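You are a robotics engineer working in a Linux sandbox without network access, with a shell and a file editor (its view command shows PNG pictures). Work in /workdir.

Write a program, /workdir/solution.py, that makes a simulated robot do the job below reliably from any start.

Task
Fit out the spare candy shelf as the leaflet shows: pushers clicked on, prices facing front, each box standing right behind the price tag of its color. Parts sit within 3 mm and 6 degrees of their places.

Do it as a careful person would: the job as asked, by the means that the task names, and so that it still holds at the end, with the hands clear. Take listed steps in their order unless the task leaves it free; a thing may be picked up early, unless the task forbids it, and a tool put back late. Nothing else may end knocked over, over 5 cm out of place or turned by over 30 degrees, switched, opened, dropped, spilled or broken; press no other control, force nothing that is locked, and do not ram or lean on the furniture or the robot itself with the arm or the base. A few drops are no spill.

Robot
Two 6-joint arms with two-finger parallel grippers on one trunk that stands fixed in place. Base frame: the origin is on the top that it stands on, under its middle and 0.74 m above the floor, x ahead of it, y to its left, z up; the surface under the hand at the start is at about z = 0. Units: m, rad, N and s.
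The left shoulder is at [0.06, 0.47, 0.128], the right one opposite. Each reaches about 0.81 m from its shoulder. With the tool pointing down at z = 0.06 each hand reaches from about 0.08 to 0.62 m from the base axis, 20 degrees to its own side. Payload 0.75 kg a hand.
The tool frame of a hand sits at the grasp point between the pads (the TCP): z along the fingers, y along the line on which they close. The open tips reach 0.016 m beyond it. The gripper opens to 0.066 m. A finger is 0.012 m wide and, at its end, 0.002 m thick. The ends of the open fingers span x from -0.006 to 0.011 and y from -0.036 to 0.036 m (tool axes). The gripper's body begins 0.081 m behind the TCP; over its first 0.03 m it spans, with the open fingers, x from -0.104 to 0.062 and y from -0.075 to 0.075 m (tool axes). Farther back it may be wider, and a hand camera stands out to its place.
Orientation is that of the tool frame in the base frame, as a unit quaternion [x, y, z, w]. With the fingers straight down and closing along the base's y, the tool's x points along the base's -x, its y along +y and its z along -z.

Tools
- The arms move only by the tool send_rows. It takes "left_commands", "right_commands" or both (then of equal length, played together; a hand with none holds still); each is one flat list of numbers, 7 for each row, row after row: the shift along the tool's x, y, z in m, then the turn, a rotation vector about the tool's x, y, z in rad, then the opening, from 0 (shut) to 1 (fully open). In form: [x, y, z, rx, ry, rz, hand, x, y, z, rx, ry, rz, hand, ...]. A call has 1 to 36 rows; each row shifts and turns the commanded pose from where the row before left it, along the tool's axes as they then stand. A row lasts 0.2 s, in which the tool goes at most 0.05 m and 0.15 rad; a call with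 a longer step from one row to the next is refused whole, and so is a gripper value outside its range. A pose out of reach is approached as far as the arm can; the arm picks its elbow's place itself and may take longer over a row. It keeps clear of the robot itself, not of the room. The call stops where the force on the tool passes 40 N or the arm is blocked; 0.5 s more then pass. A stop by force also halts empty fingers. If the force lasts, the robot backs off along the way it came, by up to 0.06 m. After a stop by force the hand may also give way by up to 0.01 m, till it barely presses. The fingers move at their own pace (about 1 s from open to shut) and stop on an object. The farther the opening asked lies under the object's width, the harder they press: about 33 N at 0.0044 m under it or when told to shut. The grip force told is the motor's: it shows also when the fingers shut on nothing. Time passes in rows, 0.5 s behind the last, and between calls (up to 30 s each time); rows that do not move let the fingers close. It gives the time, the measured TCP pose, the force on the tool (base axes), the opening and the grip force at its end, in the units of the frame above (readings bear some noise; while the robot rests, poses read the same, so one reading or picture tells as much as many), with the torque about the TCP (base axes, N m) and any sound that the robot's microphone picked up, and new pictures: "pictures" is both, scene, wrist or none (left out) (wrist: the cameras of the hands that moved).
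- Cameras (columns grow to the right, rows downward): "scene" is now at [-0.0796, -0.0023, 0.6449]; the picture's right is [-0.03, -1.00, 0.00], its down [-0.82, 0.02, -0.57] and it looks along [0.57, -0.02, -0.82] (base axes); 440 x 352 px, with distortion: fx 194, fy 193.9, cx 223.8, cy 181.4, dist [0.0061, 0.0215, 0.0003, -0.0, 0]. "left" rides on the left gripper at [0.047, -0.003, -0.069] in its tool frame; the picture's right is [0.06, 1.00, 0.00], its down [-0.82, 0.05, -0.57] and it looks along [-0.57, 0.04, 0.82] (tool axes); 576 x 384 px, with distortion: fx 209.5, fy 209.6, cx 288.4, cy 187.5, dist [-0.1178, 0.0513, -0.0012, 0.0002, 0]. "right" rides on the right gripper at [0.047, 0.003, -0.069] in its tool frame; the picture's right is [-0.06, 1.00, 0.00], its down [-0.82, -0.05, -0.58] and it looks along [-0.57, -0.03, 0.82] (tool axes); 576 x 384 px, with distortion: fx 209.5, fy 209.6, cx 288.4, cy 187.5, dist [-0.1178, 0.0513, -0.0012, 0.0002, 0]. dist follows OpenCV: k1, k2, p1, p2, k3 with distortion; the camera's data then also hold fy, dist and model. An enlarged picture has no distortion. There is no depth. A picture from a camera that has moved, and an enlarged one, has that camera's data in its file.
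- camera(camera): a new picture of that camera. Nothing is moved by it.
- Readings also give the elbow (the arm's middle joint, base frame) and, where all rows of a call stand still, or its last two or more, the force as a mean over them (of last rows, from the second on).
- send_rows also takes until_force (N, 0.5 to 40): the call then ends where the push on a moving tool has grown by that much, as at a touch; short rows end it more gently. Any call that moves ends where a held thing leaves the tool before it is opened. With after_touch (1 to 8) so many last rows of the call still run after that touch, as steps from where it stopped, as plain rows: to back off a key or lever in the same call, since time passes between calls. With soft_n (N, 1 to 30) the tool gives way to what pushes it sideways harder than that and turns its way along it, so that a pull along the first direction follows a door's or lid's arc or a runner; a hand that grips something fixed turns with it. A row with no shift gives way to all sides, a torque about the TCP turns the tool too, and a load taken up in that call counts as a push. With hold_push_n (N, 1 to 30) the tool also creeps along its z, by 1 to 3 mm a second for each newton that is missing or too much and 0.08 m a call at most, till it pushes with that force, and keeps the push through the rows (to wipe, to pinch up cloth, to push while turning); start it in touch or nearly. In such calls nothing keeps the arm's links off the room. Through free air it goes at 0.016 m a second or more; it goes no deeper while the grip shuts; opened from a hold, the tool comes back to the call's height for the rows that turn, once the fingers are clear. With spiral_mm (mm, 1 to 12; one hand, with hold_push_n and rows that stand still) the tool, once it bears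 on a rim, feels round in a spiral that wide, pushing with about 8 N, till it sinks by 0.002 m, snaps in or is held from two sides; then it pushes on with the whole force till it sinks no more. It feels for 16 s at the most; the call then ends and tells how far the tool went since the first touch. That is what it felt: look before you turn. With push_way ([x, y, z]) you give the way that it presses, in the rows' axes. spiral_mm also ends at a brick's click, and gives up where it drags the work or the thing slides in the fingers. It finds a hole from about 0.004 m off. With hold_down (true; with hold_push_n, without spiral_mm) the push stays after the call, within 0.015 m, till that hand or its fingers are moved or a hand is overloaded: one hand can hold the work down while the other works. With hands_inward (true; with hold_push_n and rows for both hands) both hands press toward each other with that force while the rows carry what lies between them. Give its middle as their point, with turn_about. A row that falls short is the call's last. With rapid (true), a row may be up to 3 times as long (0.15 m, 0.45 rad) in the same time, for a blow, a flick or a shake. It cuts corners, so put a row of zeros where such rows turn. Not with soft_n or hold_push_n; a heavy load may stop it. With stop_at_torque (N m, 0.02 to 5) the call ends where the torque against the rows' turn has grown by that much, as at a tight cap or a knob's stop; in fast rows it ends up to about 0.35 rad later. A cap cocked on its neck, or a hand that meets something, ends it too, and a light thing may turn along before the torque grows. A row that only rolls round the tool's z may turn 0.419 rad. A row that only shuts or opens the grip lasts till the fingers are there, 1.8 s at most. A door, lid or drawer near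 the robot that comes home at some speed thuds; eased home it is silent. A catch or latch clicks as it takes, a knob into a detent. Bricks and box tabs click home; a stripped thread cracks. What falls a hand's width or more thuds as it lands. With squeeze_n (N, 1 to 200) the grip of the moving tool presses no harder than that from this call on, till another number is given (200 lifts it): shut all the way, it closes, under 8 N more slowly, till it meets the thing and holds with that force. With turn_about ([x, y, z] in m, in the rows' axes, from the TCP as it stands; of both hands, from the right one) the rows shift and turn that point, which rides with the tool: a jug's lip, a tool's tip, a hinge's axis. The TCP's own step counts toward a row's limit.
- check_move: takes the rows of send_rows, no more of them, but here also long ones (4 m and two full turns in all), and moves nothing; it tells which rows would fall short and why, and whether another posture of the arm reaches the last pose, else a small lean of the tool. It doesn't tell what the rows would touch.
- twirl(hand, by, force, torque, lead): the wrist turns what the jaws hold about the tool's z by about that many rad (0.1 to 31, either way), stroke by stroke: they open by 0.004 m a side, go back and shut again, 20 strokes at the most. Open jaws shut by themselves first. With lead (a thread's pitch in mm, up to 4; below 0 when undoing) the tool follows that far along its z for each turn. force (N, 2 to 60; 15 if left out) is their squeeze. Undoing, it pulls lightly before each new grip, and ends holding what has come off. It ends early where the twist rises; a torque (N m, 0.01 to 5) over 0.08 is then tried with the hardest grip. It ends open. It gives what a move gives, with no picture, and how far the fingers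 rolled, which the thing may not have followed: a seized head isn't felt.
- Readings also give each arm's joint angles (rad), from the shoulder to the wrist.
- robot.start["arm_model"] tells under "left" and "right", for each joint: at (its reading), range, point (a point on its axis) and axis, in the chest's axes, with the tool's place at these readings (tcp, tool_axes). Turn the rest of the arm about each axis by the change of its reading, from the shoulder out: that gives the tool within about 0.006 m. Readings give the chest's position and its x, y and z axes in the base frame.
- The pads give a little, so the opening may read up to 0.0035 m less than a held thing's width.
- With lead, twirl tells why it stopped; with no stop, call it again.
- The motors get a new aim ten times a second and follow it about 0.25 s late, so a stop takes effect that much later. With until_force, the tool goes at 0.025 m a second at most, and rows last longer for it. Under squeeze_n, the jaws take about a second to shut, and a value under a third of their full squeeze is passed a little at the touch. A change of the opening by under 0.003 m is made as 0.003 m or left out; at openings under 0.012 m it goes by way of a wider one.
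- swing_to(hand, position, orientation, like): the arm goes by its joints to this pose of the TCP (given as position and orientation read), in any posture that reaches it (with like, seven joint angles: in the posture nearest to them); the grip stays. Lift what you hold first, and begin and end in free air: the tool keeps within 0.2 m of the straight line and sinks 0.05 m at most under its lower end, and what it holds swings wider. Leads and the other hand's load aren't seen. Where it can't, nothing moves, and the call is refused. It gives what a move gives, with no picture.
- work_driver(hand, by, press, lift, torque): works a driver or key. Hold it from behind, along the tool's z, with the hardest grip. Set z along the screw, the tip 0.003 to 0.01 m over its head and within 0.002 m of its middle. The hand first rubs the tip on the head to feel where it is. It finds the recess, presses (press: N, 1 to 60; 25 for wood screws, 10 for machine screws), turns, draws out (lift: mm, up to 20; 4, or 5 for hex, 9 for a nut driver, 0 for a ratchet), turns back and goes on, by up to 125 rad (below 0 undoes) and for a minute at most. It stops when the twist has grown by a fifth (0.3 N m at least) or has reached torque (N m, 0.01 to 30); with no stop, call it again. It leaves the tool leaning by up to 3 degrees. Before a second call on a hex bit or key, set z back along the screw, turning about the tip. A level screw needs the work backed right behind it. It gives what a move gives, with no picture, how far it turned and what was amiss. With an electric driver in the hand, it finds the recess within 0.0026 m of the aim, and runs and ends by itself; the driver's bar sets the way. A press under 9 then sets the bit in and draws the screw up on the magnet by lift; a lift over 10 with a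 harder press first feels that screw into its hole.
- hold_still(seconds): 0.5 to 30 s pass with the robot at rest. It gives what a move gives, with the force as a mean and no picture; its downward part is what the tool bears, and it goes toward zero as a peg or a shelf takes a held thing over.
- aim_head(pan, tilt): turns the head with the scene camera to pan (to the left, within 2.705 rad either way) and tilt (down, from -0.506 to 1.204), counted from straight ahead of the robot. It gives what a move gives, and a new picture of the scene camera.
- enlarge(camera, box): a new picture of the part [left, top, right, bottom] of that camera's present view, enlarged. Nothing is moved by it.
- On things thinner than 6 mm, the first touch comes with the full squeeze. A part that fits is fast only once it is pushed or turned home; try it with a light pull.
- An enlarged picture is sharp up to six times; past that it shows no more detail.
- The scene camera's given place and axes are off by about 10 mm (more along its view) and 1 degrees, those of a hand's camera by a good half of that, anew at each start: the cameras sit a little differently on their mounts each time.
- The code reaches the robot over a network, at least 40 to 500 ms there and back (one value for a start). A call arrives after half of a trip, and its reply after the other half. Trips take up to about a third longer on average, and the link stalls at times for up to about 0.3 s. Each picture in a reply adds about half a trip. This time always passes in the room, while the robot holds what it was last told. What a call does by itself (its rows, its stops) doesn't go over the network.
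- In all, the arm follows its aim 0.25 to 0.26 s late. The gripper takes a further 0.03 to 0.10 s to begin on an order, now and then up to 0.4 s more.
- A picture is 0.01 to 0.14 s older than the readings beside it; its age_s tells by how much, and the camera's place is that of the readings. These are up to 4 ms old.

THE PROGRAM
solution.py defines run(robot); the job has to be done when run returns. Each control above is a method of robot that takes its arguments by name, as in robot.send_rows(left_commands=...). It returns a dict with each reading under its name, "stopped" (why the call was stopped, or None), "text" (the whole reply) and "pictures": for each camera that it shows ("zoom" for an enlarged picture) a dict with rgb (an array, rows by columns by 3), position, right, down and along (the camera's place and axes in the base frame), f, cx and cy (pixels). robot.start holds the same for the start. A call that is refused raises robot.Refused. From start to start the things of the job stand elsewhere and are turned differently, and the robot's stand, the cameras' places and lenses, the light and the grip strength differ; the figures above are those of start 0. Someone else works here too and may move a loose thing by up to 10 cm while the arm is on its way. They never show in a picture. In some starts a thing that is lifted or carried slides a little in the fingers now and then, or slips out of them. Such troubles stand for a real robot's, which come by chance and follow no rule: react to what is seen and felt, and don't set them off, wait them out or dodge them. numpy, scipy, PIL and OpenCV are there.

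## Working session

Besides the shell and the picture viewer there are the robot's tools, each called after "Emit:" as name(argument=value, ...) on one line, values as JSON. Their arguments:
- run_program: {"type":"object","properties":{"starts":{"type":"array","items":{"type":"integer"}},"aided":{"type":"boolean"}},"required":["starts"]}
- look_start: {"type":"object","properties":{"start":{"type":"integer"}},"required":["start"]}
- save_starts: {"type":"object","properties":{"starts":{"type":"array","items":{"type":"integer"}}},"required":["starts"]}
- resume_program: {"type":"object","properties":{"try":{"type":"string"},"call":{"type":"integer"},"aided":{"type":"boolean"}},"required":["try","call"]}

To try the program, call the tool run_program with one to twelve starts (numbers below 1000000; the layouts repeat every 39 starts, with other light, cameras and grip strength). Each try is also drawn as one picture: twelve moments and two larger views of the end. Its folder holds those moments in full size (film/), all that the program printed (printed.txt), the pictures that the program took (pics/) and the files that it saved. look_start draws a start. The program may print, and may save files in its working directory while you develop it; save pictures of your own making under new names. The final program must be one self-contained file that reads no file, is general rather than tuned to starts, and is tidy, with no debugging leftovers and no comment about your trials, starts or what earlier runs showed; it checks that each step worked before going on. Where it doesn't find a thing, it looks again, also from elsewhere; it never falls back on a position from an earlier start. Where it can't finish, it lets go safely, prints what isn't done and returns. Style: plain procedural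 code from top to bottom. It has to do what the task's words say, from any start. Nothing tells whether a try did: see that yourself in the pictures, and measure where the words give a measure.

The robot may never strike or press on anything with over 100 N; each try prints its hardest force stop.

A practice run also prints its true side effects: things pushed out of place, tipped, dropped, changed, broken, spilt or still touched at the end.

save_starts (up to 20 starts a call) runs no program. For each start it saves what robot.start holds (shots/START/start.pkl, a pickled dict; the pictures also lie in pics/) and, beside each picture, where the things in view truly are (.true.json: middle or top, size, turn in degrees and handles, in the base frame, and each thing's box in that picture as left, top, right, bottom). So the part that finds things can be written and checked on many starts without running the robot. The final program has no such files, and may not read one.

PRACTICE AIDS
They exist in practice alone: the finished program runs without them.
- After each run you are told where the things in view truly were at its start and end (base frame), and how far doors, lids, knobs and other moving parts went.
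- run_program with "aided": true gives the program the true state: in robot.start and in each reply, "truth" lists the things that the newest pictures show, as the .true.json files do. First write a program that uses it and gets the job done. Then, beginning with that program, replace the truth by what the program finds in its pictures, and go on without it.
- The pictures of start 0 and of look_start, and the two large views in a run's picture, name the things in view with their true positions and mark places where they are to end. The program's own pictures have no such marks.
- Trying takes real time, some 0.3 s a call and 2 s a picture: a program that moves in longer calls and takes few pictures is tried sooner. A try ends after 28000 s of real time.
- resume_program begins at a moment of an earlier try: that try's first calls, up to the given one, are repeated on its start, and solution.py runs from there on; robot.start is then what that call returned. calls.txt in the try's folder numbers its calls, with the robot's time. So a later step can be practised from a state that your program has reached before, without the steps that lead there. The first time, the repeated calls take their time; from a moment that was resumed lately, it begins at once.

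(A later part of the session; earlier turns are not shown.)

View /workdir/m1.png

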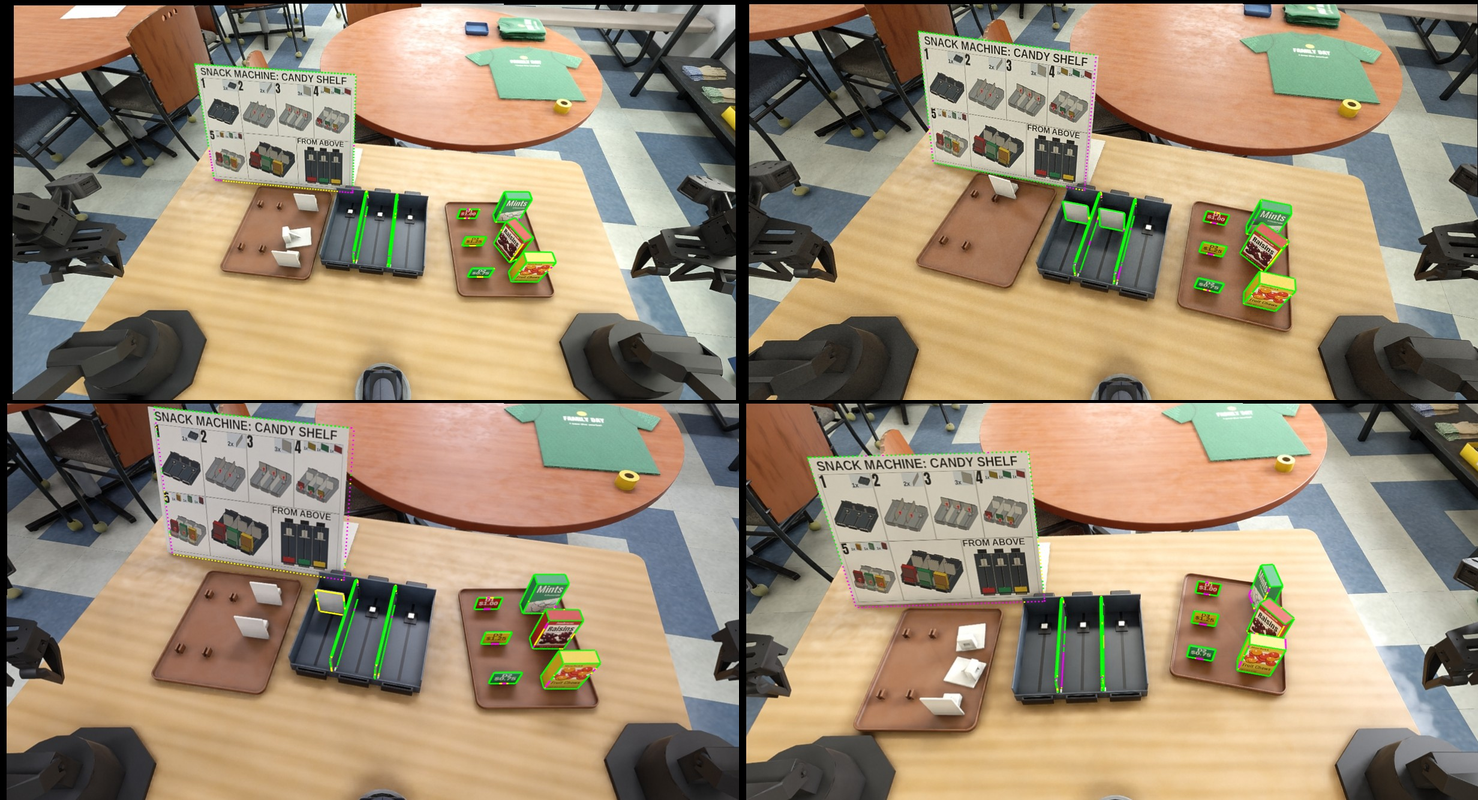

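```bash
cd /workdir && wc -l src/*.py && cat src/a_geometry.py src/b_shapes.py
```

```text
  107 src/a_geometry.py
  154 src/b_shapes.py
  270 src/c_vision.py
  269 src/d_motion.py
  205 src/e_find.py
  402 src/f_skills.py
  120 src/g_main.py
   46 src/z_debug.py
 1573 total
"""Fits out the spare candy shelf: dividers, pushers, price tags and boxes, in the leaflet's order.

Poses are 4 x 4 matrices in a world frame that lies on the table, close to the robot's base frame.
"""
import itertools

import cv2
import numpy as np
from scipy.optimize import least_squares
from scipy.spatial import ConvexHull
from scipy.spatial.transform import Rotation

MM = 0.001
DEG = np.pi / 180
X, Y, Z = np.eye(3)
inv = np.linalg.inv
norm = np.linalg.norm


# ---------------------------------------------------------------- poses

def shift(x=0.0, y=0.0, z=0.0):
    T = np.eye(4)
    T[:3, 3] = x, y, z
    return T


def turn(axis, angle):
    """Turn about the axis 0, 1 or 2; many angles give many poses."""
    i, j = (axis + 1) % 3, (axis + 2) % 3
    T = np.tile(np.eye(4), np.shape(angle) + (1, 1))
    T[..., i, i] = T[..., j, j] = np.cos(angle)
    T[..., j, i] = np.sin(angle)
    T[..., i, j] = -np.sin(angle)
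    return T


def frame(rotation, position=(0, 0, 0)):
    T = shift(*position)
    T[:3, :3] = rotation
    return T


def from_step(step):
    """Pose from a shift and a rotation vector."""
    return frame(cv2.Rodrigues(np.array(step[3:], float))[0], step[:3])


def to_step(T):
    return np.r_[T[:3, 3], Rotation.from_matrix(T[:3, :3]).as_rotvec()]


def apply(T, points):
    return np.asarray(points) @ np.swapaxes(T[..., :3, :3], -1, -2) + T[..., None, :3, 3]


def unit(v):
    return v / np.maximum(norm(v, axis=-1, keepdims=True), 1e-12)


def spread(shifts, turns):
    """Six tolerances from millimetres and degrees."""
    return np.r_[np.ones(3) * shifts * MM, np.ones(3) * turns * DEG]


def adjoint(T):
    """Carries a small step from the frame T to the frame that T is given in."""
    R = T[:3, :3]
    return np.block([[R, np.cross(T[:3, 3], R.T).T], [np.zeros((3, 3)), R]])


# ---------------------------------------------------------------- arm kinematics

HANDS = ('left', 'right')
OTHER = {'left': 'right', 'right': 'left'}
SIDE = {'left': 1, 'right': -1}
SHOULDER = {hand: np.array([0.06, 0.47 * SIDE[hand], 0.128]) for hand in HANDS}
UPPER_ARM, FOREARM, TOOL = 0.30594, 0.3, 0.1998
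JOINT_LOW = np.array([-2.9, -1.55, 0.3, -2.95, 0.25, -2.95])
JOINT_HIGH = np.array([2.9, 1.38, 2.8, 2.95, 2.14, 2.95])
JOINT_ZERO = np.array([0, 0.1957, -0.1957, 0, -0.0005, 0])
DOWN = turn(1, np.pi)
OPENING = 0.066


def links(hand, q):
    """Frames of the elbow, the wrist and the tool at the joint angles q."""
    q = np.moveaxis(q, -1, 0)
    elbow = shift(*SHOULDER[hand]) @ turn(2, q[0]) @ turn(1, q[1]) @ shift(z=UPPER_ARM)
    wrist = elbow @ turn(1, q[2]) @ shift(z=FOREARM)
    return elbow, wrist, wrist @ turn(2, q[3]) @ turn(1, q[4]) @ turn(2, q[5]) @ shift(z=TOOL)


def angles(hand, T):
    """Joint angles of a tool pose. Out of reach, the elbow comes out straight."""
    w = np.moveaxis(T[..., :3, 3] - T[..., :3, 2] * TOOL - SHOULDER[hand], -1, 0)
    bend = np.arccos(np.clip(((w * w).sum(0) - UPPER_ARM ** 2 - FOREARM ** 2) / (2 * UPPER_ARM * FOREARM), -1, 1))
    waist = np.arctan2(w[1], w[0])
    lean = np.arctan2(np.hypot(w[0], w[1]), w[2]) - np.arctan2(FOREARM * np.sin(bend), UPPER_ARM + FOREARM * np.cos(bend))
    M = turn(1, -lean - bend) @ turn(2, -waist) @ T
    return np.stack([waist, lean, bend, np.arctan2(M[..., 1, 2], M[..., 0, 2]), np.arccos(np.clip(M[..., 2, 2], -1, 1)),
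                     np.arctan2(M[..., 2, 1], -M[..., 2, 0])], -1)


def joint_room(q):
    """Distance to the nearest joint limit."""
    return np.minimum(q - JOINT_LOW, JOINT_HIGH - q).min(-1)


# ---------------------------------------------------------------- shapes of the things (millimetres)

FACES = 10


def solid(points, edges='outline', rounding=0.5, sign=1, weight=1.0, opaque=True):
    """A convex piece. Its edges show as 'outline', 'all', 'top' or 'none'; sign -1 is darker than its ground."""
    points = np.array(points, float) * MM
    planes = ConvexHull(points).equations
    planes = planes[np.unique(np.round(planes, 5) + 0.0, axis=0, return_index=True)[1]]
    return dict(points=points, planes=planes, edges=edges, rounding=rounding * MM, sign=sign, weight=weight, opaque=opaque)


def block(xs, ys, zs, **looks):
    return solid(list(itertools.product(xs, ys, zs)), **looks)


def prism(outline, ys, **looks):
    return solid([(x, y, z) for x, z in outline for y in ys], **looks)


def edge_samples(piece, spacing):
    """Rows of place, direction, both face normals and the looks, along the edges of a piece."""
    rows = []
    for a, b in itertools.combinations(piece['planes'][np.argsort(-piece['planes'][:, 2])], 2):
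        ends = piece['points'][(abs(piece['points'] @ np.c_[a[:3], b[:3]] + [a[3], b[3]]) < 1e-6).all(1)]
        if len(ends) < 2 or (piece['edges'] == 'top' and a[2] < 0.5):
            continue
        length = norm(ends[1] - ends[0])
        if length < 0.0025 or a[:3] @ b[:3] > 0.9:
            continue
        count = max(2, int(length / spacing + 0.4))
        margin = min(0.25, (piece['rounding'] + 0.0005) / length)
        inset = piece['rounding'] * (a[:3] + b[:3]) / (1 + a[:3] @ b[:3])
        for share in margin + (1 - 2 * margin) * (np.arange(count) + 0.5) / count:
            rows.append([*(ends[0] + (ends[1] - ends[0]) * share - inset), *unit(ends[1] - ends[0]), *a[:3], *b[:3],
                         piece['rounding'], piece['sign'], piece['weight'], piece['edges'] != 'outline', piece['edges'] == 'top'])
    return rows


def rest_poses(corners, middle):
    """Upright first, then the other ways in which a thing lies firmly on a level top, its middle over the origin."""
    planes = solid(corners / MM)['planes']
    poses = [shift(*-middle[:2])]
    for plane in planes[abs(planes[:, 2]) < 0.99]:
        height = -(plane[:3] @ middle + plane[3])
        if np.sort(-(planes[:, :3] @ middle + planes[:, 3]) / np.maximum(planes[:, :3] @ plane[:3], 1e-6))[0] > height - 1e-6:
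            R = Rotation.align_vectors([-Z], [plane[:3]])[0].as_matrix()
            pose = frame(R, height * Z - R @ middle)
            foot = apply(pose, corners)
            if np.linalg.svd(foot[foot[:, 2] < 1e-5, :2])[1][1] > 0.2 * height:
                poses.append(pose)
    return poses


def shape(pieces, spacing=0.003, colour='white', tint=(0.33, 0.33, 0.33), lax=0.0):
    """A thing made of convex pieces. Its colour stands out by tint; lax lets edges of any other contrast count."""
    rows = np.array([row for piece in pieces if piece['edges'] != 'none' for row in edge_samples(piece, spacing)])
    opaque = [piece for piece in pieces if piece['opaque']]
    corners = np.concatenate([piece['points'] for piece in opaque])
    middle = np.average([piece['points'].mean(0) for piece in opaque], 0, [ConvexHull(piece['points']).volume for piece in opaque])
    return dict(points=rows[:, :3], along=rows[:, 3:6], upper=rows[:, 6:9], lower=rows[:, 9:12], rounding=rows[:, 12],
                sign=rows[:, 13], weight=rows[:, 14], creased=rows[:, 15] > 0, top=rows[:, 16] > 0,
                planes=np.array([np.resize(piece['planes'], (FACES, 4)) for piece in opaque]),
                pieces=[piece['points'] for piece in opaque], corners=corners, middle=middle,
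                rests=rest_poses(corners, middle), colour=colour, tint=np.array(tint, np.float32), lax=lax)


TRAY_FLOOR, RIM = 0.004, 0.018
LANES = (81, 0, -81)
GUIDES = (40.5, -40.5)
BOX_X = -85.9
FLOOR, STUD_X, PAD_TOP, STUD_TOP, HOLDER_X, HOLDER_TOP, REAR_GUIDE_TOP = 5, 60, 8.8, 16, -107.5, 20, 39.6


def shelf_shape():
    """x points to the back wall, y to the left; the origin lies under the middle of the floor."""
    wall = dict(rounding=0.6, sign=0, weight=0.5)
    pieces = [block((-103, 103), (-123, 123), (0.3, FLOOR), edges='none'),
              block((100, 103), (-123, 123), (0.3, 59.7), **wall), block((-103, -100), (-123, 123), (0.3, 21.8), **wall)]
    for side in (1, -1):
        pieces.append(prism([(-103, 0.3), (103, 0.3), (103, 43.5), (-98.2, 43.5), (-103, 21.8)], (120 * side, 123 * side), **wall))
        for y in GUIDES:
            post = (y + 1.8 * side, y + 5 * side)
            pieces.append(block((92, 100), post, (FLOOR, REAR_GUIDE_TOP), edges='top', rounding=0.6))
            pieces.append(block((-100, -92), post, (FLOOR, 21.8), edges='top', rounding=0.6))
    for y in LANES:
        pieces += [block((-88, 100), (y - 3, y + 3), (FLOOR - 1, FLOOR), edges='top', rounding=0, sign=-1, opaque=False),
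                   block((STUD_X - 15, STUD_X + 15), (y - 13, y + 13), (FLOOR, PAD_TOP), rounding=0.8, sign=-1),
                   block((STUD_X - 6.1, STUD_X + 6.1), (y - 6.1, y + 6.1), (PAD_TOP, 15.8), edges='top', rounding=1),
                   block((-111.9, -103), (y - 28.8, y + 28.8), (0, 19.8), rounding=0.8, sign=-1),
                   block((HOLDER_X - 1.9, HOLDER_X + 1.9), (y - 25.5, y + 25.5), (19, 20.1), edges='top', rounding=0, sign=-1,
                         opaque=False),
                   block((103, 123.6), (y - 21.8, y + 21.8), (6.5, 49.6), rounding=2.5, sign=-1, weight=0.5)]
    return shape(pieces)


TINTS = {'red': (0.6, -0.9, 0.0), 'green': (-0.7, 0.7, 0.0), 'yellow': (0.0, 0.7, -0.7)}
SHELF = shelf_shape()
LEAFLET = shape([prism([(0, 0), (3, 0), (156, 263.5), (153, 265)], (-210, 210))], 0.008, tint=(0.0, 0.3, 0.7), lax=0.5)
DIVIDER = shape([prism([(-99.5, 4), (-95.5, 0), (95.5, 0), (99.5, 4), (99.5, 53), (94.5, 58), (-94.5, 58), (-99.5, 53)], (-1.5, 1.5),
                       sign=0, weight=0.5),
                 block((-93, 93), (-1.5, 1.5), (57, 58), edges='top', opaque=False)])
PUSHER = shape([block((-20.2, -16.4), (-28, 28), (0, 64), rounding=1.4),
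                block((-16.4, 16.5), (-15, 15), (0, 14), edges='all', rounding=1.4),
                prism([(-16.4, 14), (11.4, 14), (-16.4, 40.2)], (-2, 2), edges='all')], 0.002, tint=(0.1, 0.3, 0.6), lax=0.4)
TAGS = {colour: shape([block((-1.5, 1.5), (-25, 25), (0, 38))], 0.002, colour, tint, 0.15) for colour, tint in TINTS.items()}
BOXES = {colour: shape([block((-13, 13), (-31, 31), (0, 92), edges='all')], 0.003, colour, tint, 0.3) for colour, tint in TINTS.items()}


def plane_distance(planes, points):
    """Distance of each point from the nearest piece, below zero inside it."""
    flat = planes.reshape(-1, 4).astype(np.float32)
    heights = flat[:, :3] @ points.reshape(-1, 3).T.astype(np.float32) + flat[:, 3:]
    return heights.reshape(len(planes), FACES, -1).max(1).min(0).reshape(points.shape[:-1])


# ---------------------------------------------------------------- the robot as a set of balls (x, y, z, radius)

TIP = 0.016
PALM = np.array([(x, y, -86, 19) for x in (-6, 6) for y in range(-60, 61, 20)]
                + [(30, 0, -86, 14), (50, 0, -80, 15), (-45, 0, -118, 22), (-70, 0, -116, 29), (-88, 0, -108, 29)]
                + [(0, 0, z, 36) for z in (-120, -145, -170, -198)]) * MM
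FINGER_BALLS = 78


def hand_balls(width):
    """The gripper in its tool frame, fingers first."""
    back = np.array([1.5, 4, 7, 10.5, 14.5, 19, 24.5, 31, 39, 48, 58, 68, 80]) * MM
    radius = np.clip(0.0008 + 0.195 * back, 0.0015, 0.0105)
    reach = np.minimum(0.006 + 0.36 * back, 0.029) - radius
    fingers = [np.c_[0.002 + rib * reach, side * (width / 2 + 0.085 * back + radius), TIP - back, radius]
               for side in (1, -1) for rib in (-1, 0, 1)]
    return np.concatenate(fingers + [PALM])


def moved(T, balls):
    centres = apply(T, balls[..., :3])
    return np.concatenate([centres, np.broadcast_to(balls[..., 3:], centres.shape[:-1] + (1,))], -1)


def arm_balls(hand, q):
    elbow, wrist, _ = links(hand, q)
    upper = np.array([(-0.03, 0, -back, 0.048) for back in (0, 0.05, 0.1, 0.15, 0.2, 0.25)])
    fore = np.array([(0, 0, -back, 0.04) for back in (0.03, 0.07, 0.11, 0.15, 0.19, 0.23, 0.27)])
    return np.concatenate([moved(elbow, upper), moved(wrist, fore)], -2)


def ball_gap(a, b):
    """Least gap between two sets of balls; a may hold many sets."""
    squares = (a[..., :3] ** 2).sum(-1)[..., None] + (b[:, :3] ** 2).sum(-1) - 2 * a[..., :3] @ b[:, :3].T
    return (np.sqrt(np.maximum(squares, 0)) - a[..., 3:] - b[:, 3]).min((-1, -2))
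```

```bash
cd /workdir && cat src/c_vision.py
```

```text
# ---------------------------------------------------------------- fitting shapes to pictures

def camera_place(picture):
    axes = np.c_[picture['right'], picture['down'], picture['along']]
    return frame(Rotation.from_matrix(axes).as_matrix(), picture['position'])


def make_view(picture, T, balls):
    """An enlarged picture, the camera's pose, and the robot's balls that may hide things in it."""
    return dict(rgb=picture['rgb'].astype(np.float32), f=picture['f'], centre=np.array([picture['cx'], picture['cy']]) - 0.5,
                T=T, balls=balls[norm(balls[:, :3] - T[:3, 3], axis=1) > balls[:, 3] + 0.006], blurs={})


def blurred(view, step):
    if step not in view['blurs']:
        view['blurs'][step] = cv2.GaussianBlur(view['rgb'], (0, 0), 0.8 * step)
    return view['blurs'][step]


def project(view, points):
    """Pixels of points that are given in the camera's frame."""
    return points[..., :2] / np.maximum(points[..., 2:], 1e-3) * view['f'] + view['centre']


def pixels(view, points):
    return project(view, apply(inv(view['T']), points))


def at_height(view, uv, z):
    """The point at the height z that is seen at a pixel."""
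    way = np.append((uv - view['centre']) / view['f'], np.ones(np.shape(uv)[:-1] + (1,)), -1) @ view['T'][:3, :3].T
    return view['T'][:3, 3] + way * (z - view['T'][2, 3]) / np.minimum(way[..., 2:], -1e-3)


def sample(image, uv):
    uv = uv.astype(np.float32)
    return cv2.remap(image, uv[..., 0], uv[..., 1], cv2.INTER_LINEAR, borderMode=cv2.BORDER_REPLICATE)


def behind_pieces(planes, eye, points, grow, skip):
    """Which points do the pieces, grown a little, hide from the eye? The first bit of each ray doesn't count."""
    ways = (eye - points).T.astype(np.float32)
    flat = planes.reshape(-1, 4).astype(np.float32)
    rate = flat[:, :3] @ ways
    share = -(flat[:, :3] @ points.T.astype(np.float32) + flat[:, 3:] - grow) / np.where(abs(rate) < 1e-9, 1e-9, rate)
    enter = np.where(rate < -1e-9, share, -9).reshape(len(planes), FACES, -1).max(1)
    leave = np.where(rate >= -1e-9, share, 9).reshape(len(planes), FACES, -1).min(1)
    return (np.maximum(enter, skip / norm(ways, axis=0)) < np.minimum(leave, 1)).any(0)


def behind_balls(balls, eye, points):
    centres = balls[:, :3] - eye
    depth = np.clip(unit(points - eye) @ centres.T, 0, norm(points - eye, axis=1)[:, None])
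    misses = (centres ** 2).sum(1) - 2 * depth * (unit(points - eye) @ centres.T) + depth ** 2
    return (misses < (balls[:, 3] + 0.002) ** 2).any(1)


def seen_edges(model, T, view, others):
    """The edge points of a shape at the pose T that a view shows, with pixels, outward normals and weights."""
    to_camera = inv(view['T']) @ T
    eye = inv(to_camera)[:3, 3]
    ray = unit(eye - model['points'])
    upper, lower = (model['upper'] * ray).sum(1), (model['lower'] * ray).sum(1)
    least = np.minimum(upper, lower)
    crease = (least > 0) & model['creased']
    keep = np.where(least > 0, np.where(crease, least > 0.02, least < 0.03), np.maximum(upper, lower) > 0)
    keep &= (~model['top'] | (upper > 0.15)) & (abs((model['along'] * ray).sum(1)) < 0.97)
    out = unit(np.cross(model['along'], ray))
    out *= np.sign((out * (model['lower'] + np.where(crease, -1, 1)[:, None] * model['upper'])).sum(1))[:, None]
    ridge = unit(model['upper'] * np.where(model['top'], 0.3, 1)[:, None] + model['lower'])
    points = model['points'] + model['rounding'][:, None] * np.where(crease[:, None], ridge, out)
    local = apply(to_camera, points)
    uv = project(view, local)
    keep &= (local[:, 2] > 0.02) & (uv > 4).all(1) & (uv < np.array(view['rgb'].shape[1::-1]) - 5).all(1)
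    i = np.flatnonzero(keep)
    if len(i):
        i = i[~behind_pieces(model['planes'], eye, points[i], -0.0003, 0.0012)]
    if len(i) and len(view['balls']):
        i = i[~behind_balls(view['balls'], view['T'][:3, 3], apply(T, points[i]))]
    if len(i) and len(others):
        i = i[~behind_pieces(others, view['T'][:3, 3], apply(T, points[i]), 0.0005, 0.002)]
    along = unit(project(view, apply(to_camera, points[i] + 1e-4 * model['along'][i])) - uv[i])
    normal = np.c_[-along[:, 1], along[:, 0]]
    normal *= np.sign(((project(view, apply(to_camera, points[i] + 1e-4 * out[i])) - uv[i]) * normal).sum(1))[:, None]
    inner = crease[i] & ~model['top'][i]
    return dict(points=points[i], uv=uv[i], normal=normal, inner=inner, sign=np.where(inner, 0, model['sign'][i]),
                weight=model['weight'][i] * np.where(inner, 0.3, 1))


def find_edges(model, view, edges, reach):
    """How many pixels each edge lies from where it is expected, and how clear it is."""
    step = 1 if reach < 9 else 2 if reach < 20 else 4
    count = int(np.ceil(reach / step)) + 2
    offsets = np.arange(-count, count + 1.0) * step
    uv = edges['uv'][:, None] + offsets[:, None] * edges['normal'][:, None]
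    along = edges['normal'][:, None, ::-1] * [step, -step]
    profile = sum(sample(blurred(view, step), uv + k * along) for k in (-1.5, 0, 1.5)) / 3
    drop = profile[:, :-2] - profile[:, 2:]
    strength = np.maximum(drop @ model['tint'] * edges['sign'][:, None],
                          norm(drop, axis=2) * 0.6 * np.where(edges['sign'], model['lax'], 1)[:, None])
    level = profile[:, 2:-2].mean(2) + 40
    before, here, after = strength[:, :-2], strength[:, 1:-1], strength[:, 2:]
    peak = (here >= before) & (here > after)
    best = np.arange(len(uv)), (peak * here / (here + 0.15 * level) * np.exp(-0.7 * (offsets[2:-2] / reach) ** 2)).argmax(1)
    fine = 0.5 * (before - after)[best] / np.minimum((before - 2 * here + after)[best], -1e-9)
    return offsets[2:-2][best[1]] + step * np.clip(fine, -0.5, 0.5), peak[best] * np.clip((here[best] / level[best] - 0.025) / 0.1, 0, 1)


def belief(T, axes, tolerances):
    """Information about a pose T, from tolerances along and about the axes of another frame."""
    rows = adjoint(inv(axes) @ T) / tolerances[:, None]
    return rows.T @ rows


def fit(model, T, views, others, prior, reaches=(4, 2.5, 1.5, 1, 0.6), start=None):
    """Refines a pose on the edges in the views; reaches are in millimetres.

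    Gives the pose, the share of its visible edges that were found, and the pose's information matrix.
    """
    expected, share, information = T, 0.0, prior
    T = T if start is None else start
    for reach in reaches:
        found = []
        for view in views:
            edges = seen_edges(model, T, view, others)
            if len(edges['uv']) >= 6:
                scale = view['f'] * MM / np.median(norm(apply(T, edges['points']) - view['T'][:3, 3], axis=1))
                span = np.clip(reach * scale, 2, 48)
                offset, clear = find_edges(model, view, edges, span)
                found.append((view, edges, edges['uv'] + offset[:, None] * edges['normal'], clear * edges['weight'], span, scale))
        if not found:
            return T, 0.0, prior
        for _ in range(3):
            information, slope, matched = prior, prior @ to_step(inv(expected) @ T), 0.0
            for view, edges, goal, weight, span, scale in found:
                to_camera = inv(view['T']) @ T
                local = apply(to_camera, edges['points'])
                error = ((project(view, local) - goal) * edges['normal']).sum(1)
                pull = np.c_[edges['normal'], -(edges['normal'] * local[:, :2]).sum(1) / local[:, 2]] * view['f'] / local[:, 2:]
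                pull = pull @ to_camera[:3, :3]
                rows = np.c_[pull, np.cross(edges['points'], pull)]
                trust = weight / (1 + (error / (0.35 * span)) ** 2) ** 2 / (0.5 * span) ** 2
                information = information + rows.T @ (rows * trust[:, None])
                slope = slope + rows.T @ (trust * error)
                matched += (weight * np.exp(-(error / max(1.2, 0.5 * scale)) ** 2)).sum()
            T = T @ from_step(-np.linalg.solve(information, slope))
        share = matched / (sum(item[1]['weight'].sum() for item in found) + 4)
    return T, share, information


def stain(view, colour):
    """How much each pixel looks like the stuff of a thing, from 0 to 1."""
    if colour not in view:
        image = blurred(view, 1)
        r, g, b = np.moveaxis(np.log(image + 15), -1, 0)
        warm, sunny = r - g, g - b
        if colour == 'red':
            value = np.minimum(warm - 1.6 * sunny - 0.05, warm - 0.15) / 0.15
        elif colour == 'green':
            value = np.minimum(-warm - 0.08, sunny - 0.04) / 0.12
        elif colour == 'yellow':
            value = np.minimum(np.minimum(sunny - 2 * warm - 0.08, sunny - 0.18), 2 * warm + 0.25) / 0.15
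        elif colour == 'grey':
            value = np.minimum((0.2 - (r - b)) / 0.15, (np.percentile(g, 90) - 0.1 - g) / 0.2)
        else:
            value = np.minimum((0.33 - abs(r - b - 0.05)) / 0.12, (b - np.percentile(g, 80) + 0.5) / 0.2)
        view[colour] = np.clip(value, 0, 1)
    return view[colour]


def outline_mask(model, T, view, grow=0):
    mask = np.zeros(view['rgb'].shape[:2], np.uint8)
    for piece in model['pieces']:
        corners = np.clip(pixels(view, apply(T, piece)), -3000, 3000)
        cv2.fillConvexPoly(mask, cv2.convexHull(np.round(corners).astype(np.int32)), 1)
    return cv2.dilate(mask, np.ones((2 * grow + 1,) * 2)) > 0


def slopes(image, step):
    """Soft unit gradients of an image, blurred for a search in steps of so many pixels."""
    soft = cv2.GaussianBlur(image, (0, 0), max(0.7, 0.55 * step))
    gradient = np.dstack([cv2.Sobel(soft, cv2.CV_32F, 1, 0), cv2.Sobel(soft, cv2.CV_32F, 0, 1)]) * max(step, 1.3) / 8
    return gradient / (norm(gradient, axis=2, keepdims=True) + 0.12)


def search(model, poses, view, image, others, span, step, count, across=(X, Y)):
    """Slides the shape in each of the poses over an image that is bright on it; gives the best places."""
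    middle = apply(poses[0], [model['middle']])[0]
    gradient = slopes(image, step * view['f'] / norm(middle - view['T'][:3, 3]))
    line = np.arange(-span, span + 1e-6, step)
    slides = np.array(list(itertools.product(line, line))) @ np.array(across)
    flow = pixels(view, middle + slides) - pixels(view, middle[None])
    results = []
    for T in poses:
        edges = seen_edges(model, T, view, others)
        i = np.flatnonzero(~edges['inner'])
        i = i[::len(i) // 90 + 1]
        if len(i) > 8:
            drop = -(sample(gradient, edges['uv'][i] + flow[:, None]) * edges['normal'][i]).sum(2)
            drop = np.where(edges['sign'][i], np.maximum(drop * edges['sign'][i], 0), abs(drop))
            score = (drop ** 2 @ edges['weight'][i]) / (edges['weight'][i].sum() + 10)
            results.append((score.max(), shift(*slides[score.argmax()]) @ T))
    return [T for _, T in sorted(results, key=lambda result: -result[0])[:count]]


def likeness(model, T, views, others):
    """How well the views bear out a shape at the pose T: its edges are there, with its colour inside them."""
    scores, weights = [0.0], [8.0]
    for view in views:
        edges = seen_edges(model, T, view, others)
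        if len(edges['uv']) >= 6:
            scale = view['f'] * MM / norm(apply(T, [model['middle']])[0] - view['T'][:3, 3])
            offset, clear = find_edges(model, view, edges, max(2, 1.5 * scale))
            inside = edges['uv'] - edges['normal'] * np.clip(1.3 * scale, 1, 3)
            lining = np.where(edges['sign'], sample(stain(view, model['colour']), inside[None])[0], 1)
            scores += list(clear * np.exp(-(offset / max(1.2, 0.8 * scale)) ** 2) * (0.3 + 0.7 * lining))
            weights += list(edges['weight'])
    return np.average(scores, weights=weights)


def blob_guesses(model, rests, view, free, others):
    """Poses of a thing that suit the patches of its colour among the free pixels."""
    image = stain(view, model['colour']) * free
    patch = cv2.morphologyEx((image > 0.5).astype(np.uint8), cv2.MORPH_CLOSE, np.ones((3, 3)))
    depth = cv2.distanceTransform(patch, cv2.DIST_L2, 3)
    size = norm(np.ptp(model['corners'], axis=0))
    guesses = []
    for _ in range(14):
        row, column = np.unravel_index(depth.argmax(), depth.shape)
        if depth[row, column] < 1.5:
            break
        uv = np.array([column, row], float)
        radius = 0.3 * size * view['f'] / norm(at_height(view, uv, 0.02) - view['T'][:3, 3])
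        cv2.circle(depth, (int(column), int(row)), int(max(radius, depth[row, column])), 0, -1)
        for rest in rests:
            spot = at_height(view, uv, apply(rest, [model['middle']])[0, 2] + TRAY_FLOOR)
            poses = shift(*spot[:2], TRAY_FLOOR) @ turn(2, np.arange(0, 360 if model is PUSHER else 180, 9) * DEG) @ rest
            guesses += search(model, poses, view, 1.5 * stain(view, model['colour']), others, 0.4 * size, 0.0025, 3)
    return guesses


def line_guesses(model, rests, view, free):
    """Poses of a divider that put one of its long edges on a straight line in the picture."""
    lines = cv2.createLineSegmentDetector().detect(blurred(view, 1)[..., 2].astype(np.uint8))[0]
    guesses = []
    for ends in [] if lines is None else lines.reshape(-1, 2, 2):
        for rest in rests if free[tuple(ends.mean(0)[::-1].astype(int))] else []:
            corners = apply(rest, model['corners'])
            a, b = at_height(view, ends, corners[:, 2].max() + TRAY_FLOOR)
            length = norm(b - a)
            if 0.08 < length < 0.23:
                line = shift(*(a + b)[:2] / 2, TRAY_FLOOR) @ turn(2, np.arctan2(*(b - a)[1::-1]))
                guesses += [line @ shift(x, y) @ rest for x in {0, 0.098 - length / 2, length / 2 - 0.098}
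                            for y in (corners[:, 1].min(), corners[:, 1].max())]
    return guesses


def best_poses(model, guesses, views, others, tolerances):
    """The guesses that fit best, refined, as pairs of likeness and pose."""
    results = []
    for T in guesses:
        middle = shift(*apply(T, [model['middle']])[0])
        prior = belief(T, middle, tolerances)
        T = fit(model, T, views, others, prior, (6, 4, 2.5))[0]
        if likeness(model, T, views, others) > 0.2:
            T = fit(model, T, views, others, prior, (2.5, 1.5, 1))[0]
            results.append((likeness(model, T, views, others), T))
    return sorted(results, key=lambda result: -result[0])
```

```bash
cd /workdir && cat src/d_motion.py
```

```text
# ---------------------------------------------------------------- driving the arms

PLAY = np.array([5, 10, 7.5, 2, 1.8, 4.5]) * 0.001
STIFFNESS = np.array([50, 240, 200, 33, 100, 10])
PARKED = np.array([0, -0.75, 2.2, 0, 1.6, 0])
MAST = np.array([(-0.25 * min(z, 0.25), 0, z, 0.055) for z in np.arange(0, 0.7, 0.05)])
FEET = np.array([(*SHOULDER[hand][:2], z, radius) for hand in HANDS for z, radius in ((-0.02, 0.11), (0.07, 0.075))])
SENSES = np.array(list(itertools.product((-1, 0, 1), repeat=6)))


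def jacobian(hand, q, point=np.eye(4)):
    """How a frame that rides on the tool moves along and about its own axes, for each joint."""
    T = links(hand, q + np.r_[np.zeros((1, 6)), np.eye(6) * 1e-5])[2] @ point
    D = inv(T[0]) @ T[1:]
    return np.c_[D[:, :3, 3], D[:, 2, 1], D[:, 0, 2], D[:, 1, 0]].T / 1e-5


def note_readings(arm, reply):
    """Merges the arm's pose and joint readings into one set of joint angles."""
    hand, mirror = arm['hand'], -SIDE[arm['hand']]
    q = angles(hand, frame(Rotation.from_quat(reply[hand + '_orientation']).as_matrix(), reply[hand + '_position']))
    read = np.array(reply[hand + '_joint angles'])[[0, 1, 3, 4, 5, 6]] * [mirror, 1, 1, mirror, 1, mirror] + JOINT_ZERO
    rows = jacobian(hand, q) * 0.0008 / spread(0.07, 0.07)[:, None]
    arm['q'] = q + np.linalg.solve(rows.T @ rows + np.eye(6), (read - q + np.pi) % (2 * np.pi) - np.pi)
    arm['width'] = reply[hand + '_grip_width']


def new_arm(hand, start):
    """'errors' holds how far the arm's foot, its six joints and its camera lie from their readings."""
    arm = dict(hand=hand, errors=np.zeros(18), lead=np.zeros(6), opening=OPENING, part=None)
    note_readings(arm, start)
    arm['aim'] = arm['q']
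    arm['mount'] = inv(links(hand, arm['q'])[2]) @ camera_place(start['pictures'][hand])
    return arm


def tool_pose(arm, q=None):
    q = arm['q'] if q is None else q
    return from_step(arm['errors'][:6]) @ links(arm['hand'], q + arm['errors'][6:12])[2]


def joints_for(arm, T):
    return angles(arm['hand'], inv(from_step(arm['errors'][:6])) @ T) - arm['errors'][6:12]


def camera_mount(arm):
    return arm['mount'] @ from_step(arm['errors'][12:])


def holder(world, part):
    return next((arm for arm in world['arms'].values() if arm['part'] is part), None)


def part_pose(world, part):
    arm = holder(world, part)
    return tool_pose(arm) @ arm['grip'] if arm else part['pose']


def row_lengths(hand, path):
    """The steps of a path of joint angles, in rows of an easy speed."""
    T = links(hand, path)[2]
    steps = inv(T[:-1]) @ T[1:]
    return np.maximum(norm(steps[:, :3, 3], axis=1) / 0.036, Rotation.from_matrix(steps[:, :3, :3]).magnitude() / 0.12)


def between(path, places):
    return np.stack([np.interp(places, np.arange(len(path)), joint) for joint in np.transpose(path)], -1)


def command(world, arm, aims, **options):
    """Sends the rows that take the arm's aim through these joint angles. Raises RuntimeError if anything goes amiss."""
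    hand = arm['hand']
    aims = np.r_[[arm['aim']], aims]
    pieces = np.ceil(row_lengths(hand, aims) / 1.15 + 1e-6).astype(int)
    T = links(hand, between(aims, np.r_[0, np.cumsum(np.repeat(1 / pieces, pieces))]))[2]
    rows = np.array([[*to_step(step), arm['opening'] / OPENING] for step in inv(T[:-1]) @ T[1:]])
    for first in range(0, len(rows), 36):
        try:
            reply = world['robot'].send_rows(**{hand + '_commands': rows[first:first + 36].ravel().tolist()}, **options)
        except world['robot'].Refused as refusal:
            raise RuntimeError(f'a move of the {hand} arm was refused: {refusal}')
        world['heard'] += str(reply.get('heard', ''))
        arm['aim'] = angles(hand, T[min(first + 36, len(rows))])
        trouble = reply['stopped'] or next((key for key in reply if 'reach' in key), None)
        if trouble:
            note_readings(arm, reply)
            arm['aim'], arm['lead'] = arm['q'], np.zeros(6)
        for each in world['arms'].values():
            note_readings(each, reply)
            if each['part'] and each['width'] < 0.8 * each['held'] - 0.0006:
                trouble = f"the {each['part']['name']} slipped out"
                each['part'].update(pose=None, fallen=True)
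                each['part'] = None
        if trouble:
            raise RuntimeError(f'the {hand} arm stopped: {trouble}')
    arm['aim'] = aims[-1]
    return reply


def drive(world, arm, path, pace=1.0):
    """Leads the joints along a path, each ahead of it by its play."""
    fine = between(path, np.linspace(0, len(path) - 1, 121))
    run = np.r_[0, np.cumsum(row_lengths(arm['hand'], fine) + 1e-9)]
    count = int(np.ceil(run[-1] / pace))
    knots = np.r_[0, 0.35, 1:count, count - 0.35, count] / count if count > 1 else np.array([0, 1.0])
    path = between(fine, np.interp(knots * run[-1], run, np.arange(121)))
    leads = [arm['lead']]
    for step in np.diff(path, axis=0):
        leads.append(np.where(abs(step) > 5e-4, np.sign(step) * PLAY, leads[-1]))
    reply = command(world, arm, np.r_[path + [leads[1], *leads[1:]], [path[-1] + leads[-1]] * 2])
    arm['lead'], arm['aim'] = leads[-1], arm['q'] + leads[-1]
    return reply


def straight(arm, start, goal):
    """Joint angles along a straight line between two tool poses."""
    step = to_step(inv(start) @ goal)
    return joints_for(arm, np.array([start @ from_step(step * share) for share in np.linspace(0, 1, 13)]))


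def slide(world, arm, goal, pace=0.5):
    path = straight(arm, tool_pose(arm), goal)
    if joint_room(path).min() < -0.1 or abs(np.diff(path, axis=0)).max() > 0.5:
        raise RuntimeError(f"the {arm['hand']} arm can't reach along its way")
    drive(world, arm, path, pace)


def glide(world, arm, point, goal, tolerances):
    """Brings a frame on the tool toward a goal nearby, by shifting the aim: small turns of it would come in jerks.

    Each joint follows only once its aim leads it by its play, so all ways in which they may move or rest are tried.
    """
    hand, before, lead = arm['hand'], arm['q'], arm['lead']
    miss = to_step(inv(tool_pose(arm) @ point) @ goal) / tolerances
    miss = (miss - np.clip(miss, -0.4, 0.4)) * [1, 1, 1, 0, 0, 0]
    effect = jacobian(hand, before + arm['errors'][6:12], point) / tolerances[:, None]
    rates = inv(jacobian(hand, arm['aim']))[:, :3]
    low, high = np.minimum(lead, -PLAY), np.maximum(lead, PLAY)
    rows = np.swapaxes((effect * abs(SENSES)[:, None]) @ rates, 1, 2)
    wanted = miss - (abs(SENSES) * (lead - np.where(SENSES > 0, high, low))) @ effect.T
    pushes = np.linalg.solve(rows @ np.swapaxes(rows, 1, 2) + np.eye(3) / 0.015 ** 2, rows @ wanted[..., None])[..., 0]
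    wound = lead + pushes @ rates.T
    steps = wound - np.clip(wound, low, high)
    doubt = 0.08 * PLAY * (steps * lead < 0) * norm(effect, axis=0)
    best = (((miss - steps @ effect.T) ** 2).sum(1) + (doubt ** 2).sum(1) + (norm(pushes, axis=1) / 0.015) ** 2).argmin()
    shares = [*np.linspace(0, 1, 2 + int(norm(pushes[best]) / 0.008))[1:], 1, 1, 1]
    reply = command(world, arm, angles(hand, links(hand, arm['aim'])[2] @ np.array([shift(*pushes[best] * k) for k in shares])))
    went = arm['q'] - before
    arm['lead'] = np.where(abs(went) > 0.0012, np.sign(went) * PLAY, np.clip(wound[best] - went, -2 * PLAY, 2 * PLAY))
    return reply


def missed(arm, point, goal, tolerances):
    """How many of its tolerances a frame on the tool is off a goal, along and about the goal's axes."""
    return abs(to_step(inv(goal) @ tool_pose(arm) @ point)) / tolerances


def settle(world, arm, point, goal, tolerances):
    for _ in range(7):
        if missed(arm, point, goal, tolerances)[:3].max() < 1:
            return
        glide(world, arm, point, goal, tolerances)


def line_up(world, arm, point, goal, tolerances, way):
    """Comes to a goal along the vector way, again and again till the turn is right as well."""
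    aimed = goal
    for _ in range(5):
        slide(world, arm, shift(*-way) @ aimed @ inv(point), 0.3)
        slide(world, arm, shift(*-way / 3) @ aimed @ inv(point), 0.2)
        glide(world, arm, point, goal, tolerances)
        if missed(arm, point, goal, tolerances)[3:].max() < 1:
            break
        aimed = aimed @ from_step(to_step(inv(tool_pose(arm) @ point) @ goal) * [0, 0, 0, 0.7, 0.7, 0.7])
    settle(world, arm, point, goal, tolerances)


def set_grip(world, arm, opening, **options):
    arm['opening'] = opening
    command(world, arm, [arm['aim']] * 2, **options)


def relax(world, arm):
    """Takes the aim back to where the arm is, so that it pushes no more."""
    arm['lead'] = np.zeros(6)
    command(world, arm, [arm['q']] * 2)


# ---------------------------------------------------------------- keeping clear

def placed(model, T):
    return model['planes'] @ inv(T)


def obstacles(world, *ignored):
    """The faces of all known things."""
    things = [(SHELF, world['shelf']), (LEAFLET, world['leaflet'])]
    things += [(part['model'], part_pose(world, part)) for part in world['parts'] if not any(part is other for other in ignored)]
    return np.concatenate([np.zeros((0, FACES, 4))] + [placed(model, T) for model, T in things if T is not None])


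def robot_balls(arm, q=None, width=None):
    q = arm['q'] if q is None else q
    links_balls = moved(from_step(arm['errors'][:6]), arm_balls(arm['hand'], q + arm['errors'][6:12]))
    return np.concatenate([moved(tool_pose(arm, q), hand_balls(arm['width'] if width is None else width)), links_balls], -2)


def gap_to(planes, balls, floor=0.0):
    """Least gap between each set of balls and the table or the things with these faces."""
    near = np.concatenate([plane_distance(planes, balls[i:i + 60, :, :3]) for i in range(0, len(balls), 60)])
    return (np.minimum(near, balls[..., 2] - floor) - balls[..., 3]).min(1)


def gap_to_robot(world, arm, balls, with_other=True):
    other = robot_balls(world['arms'][OTHER[arm['hand']]]) if with_other else MAST
    hand = balls[:, :FINGER_BALLS + len(PALM)]
    return np.minimum(ball_gap(balls[:, ::2], np.r_[MAST, other[::2]]), ball_gap(hand[:, ::2], FEET))


def clearance(world, arm, path, with_other=True):
    """How far the arm, with what it holds, stays from everything else at each of these joint angles."""
    balls = robot_balls(arm, path)
    if arm['part']:
        points = arm['part']['model']['points'][::4]
        balls = np.concatenate([balls, moved(tool_pose(arm, path) @ arm['grip'], np.c_[points, 0 * points[:, 0]])], 1)
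    return np.minimum(gap_to(obstacles(world, arm['part']), balls, RIM), gap_to_robot(world, arm, balls, with_other))


def route(world, arm, goal):
    """A path of joint angles to the goal that keeps clear, by way of one higher place if need be."""
    start = arm['q']
    ends = tool_pose(arm, np.array([start, goal]))[:, :3, 3]
    ends_gap = clearance(world, arm, np.array([start, goal]))
    chance = np.random.default_rng(0)
    middles = start + (goal - start) * chance.uniform(0.05, 0.95, (150, 1))
    middles += chance.normal(0, [0.3, 0.25, 0.3, 0.4, 0.3, 0.3], (150, 6)) * chance.uniform(0.2, 1.5, (150, 1))
    middles = np.r_[[(start + goal) / 2], np.clip(middles - [0, 0.15, 0, 0, 0, 0], JOINT_LOW + 0.05, JOINT_HIGH - 0.05)]
    for middle in sorted(middles, key=lambda q: norm(q - start) + norm(goal - q)):
        for count in (11, 61):
            path = between([start, middle, goal], np.linspace(0, 2, count))
            away = norm(tool_pose(arm, path)[:, None, :3, 3] - ends, axis=2)
            if (clearance(world, arm, path) < np.minimum((ends_gap + 0.1 * away).min(1) - 0.003, 0.025)).any():
                break
        else:
            return [start, middle, goal]
    return None


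def travel(world, arm, goal):
    """Moves through free air to the joint angles goal; the other arm makes room if it is in the way."""
    other = world['arms'][OTHER[arm['hand']]]
    blocked = not other['part'] and ball_gap(robot_balls(arm, goal), robot_balls(other)) < 0.03
    path = None if blocked else route(world, arm, goal)
    if path is None and not other['part'] and norm(other['q'] - PARKED) > 0.2:
        way_out = route(world, other, PARKED)
        if way_out:
            drive(world, other, way_out)
        path = route(world, arm, goal)
    if path is None:
        raise RuntimeError(f"no free way for the {arm['hand']} arm")
    drive(world, arm, path, 0.7 if arm['part'] else 1.0)


def park(world):
    for arm in world['arms'].values():
        if not arm['part'] and norm(arm['q'] - PARKED) > 0.2:
            travel(world, arm, PARKED)
```

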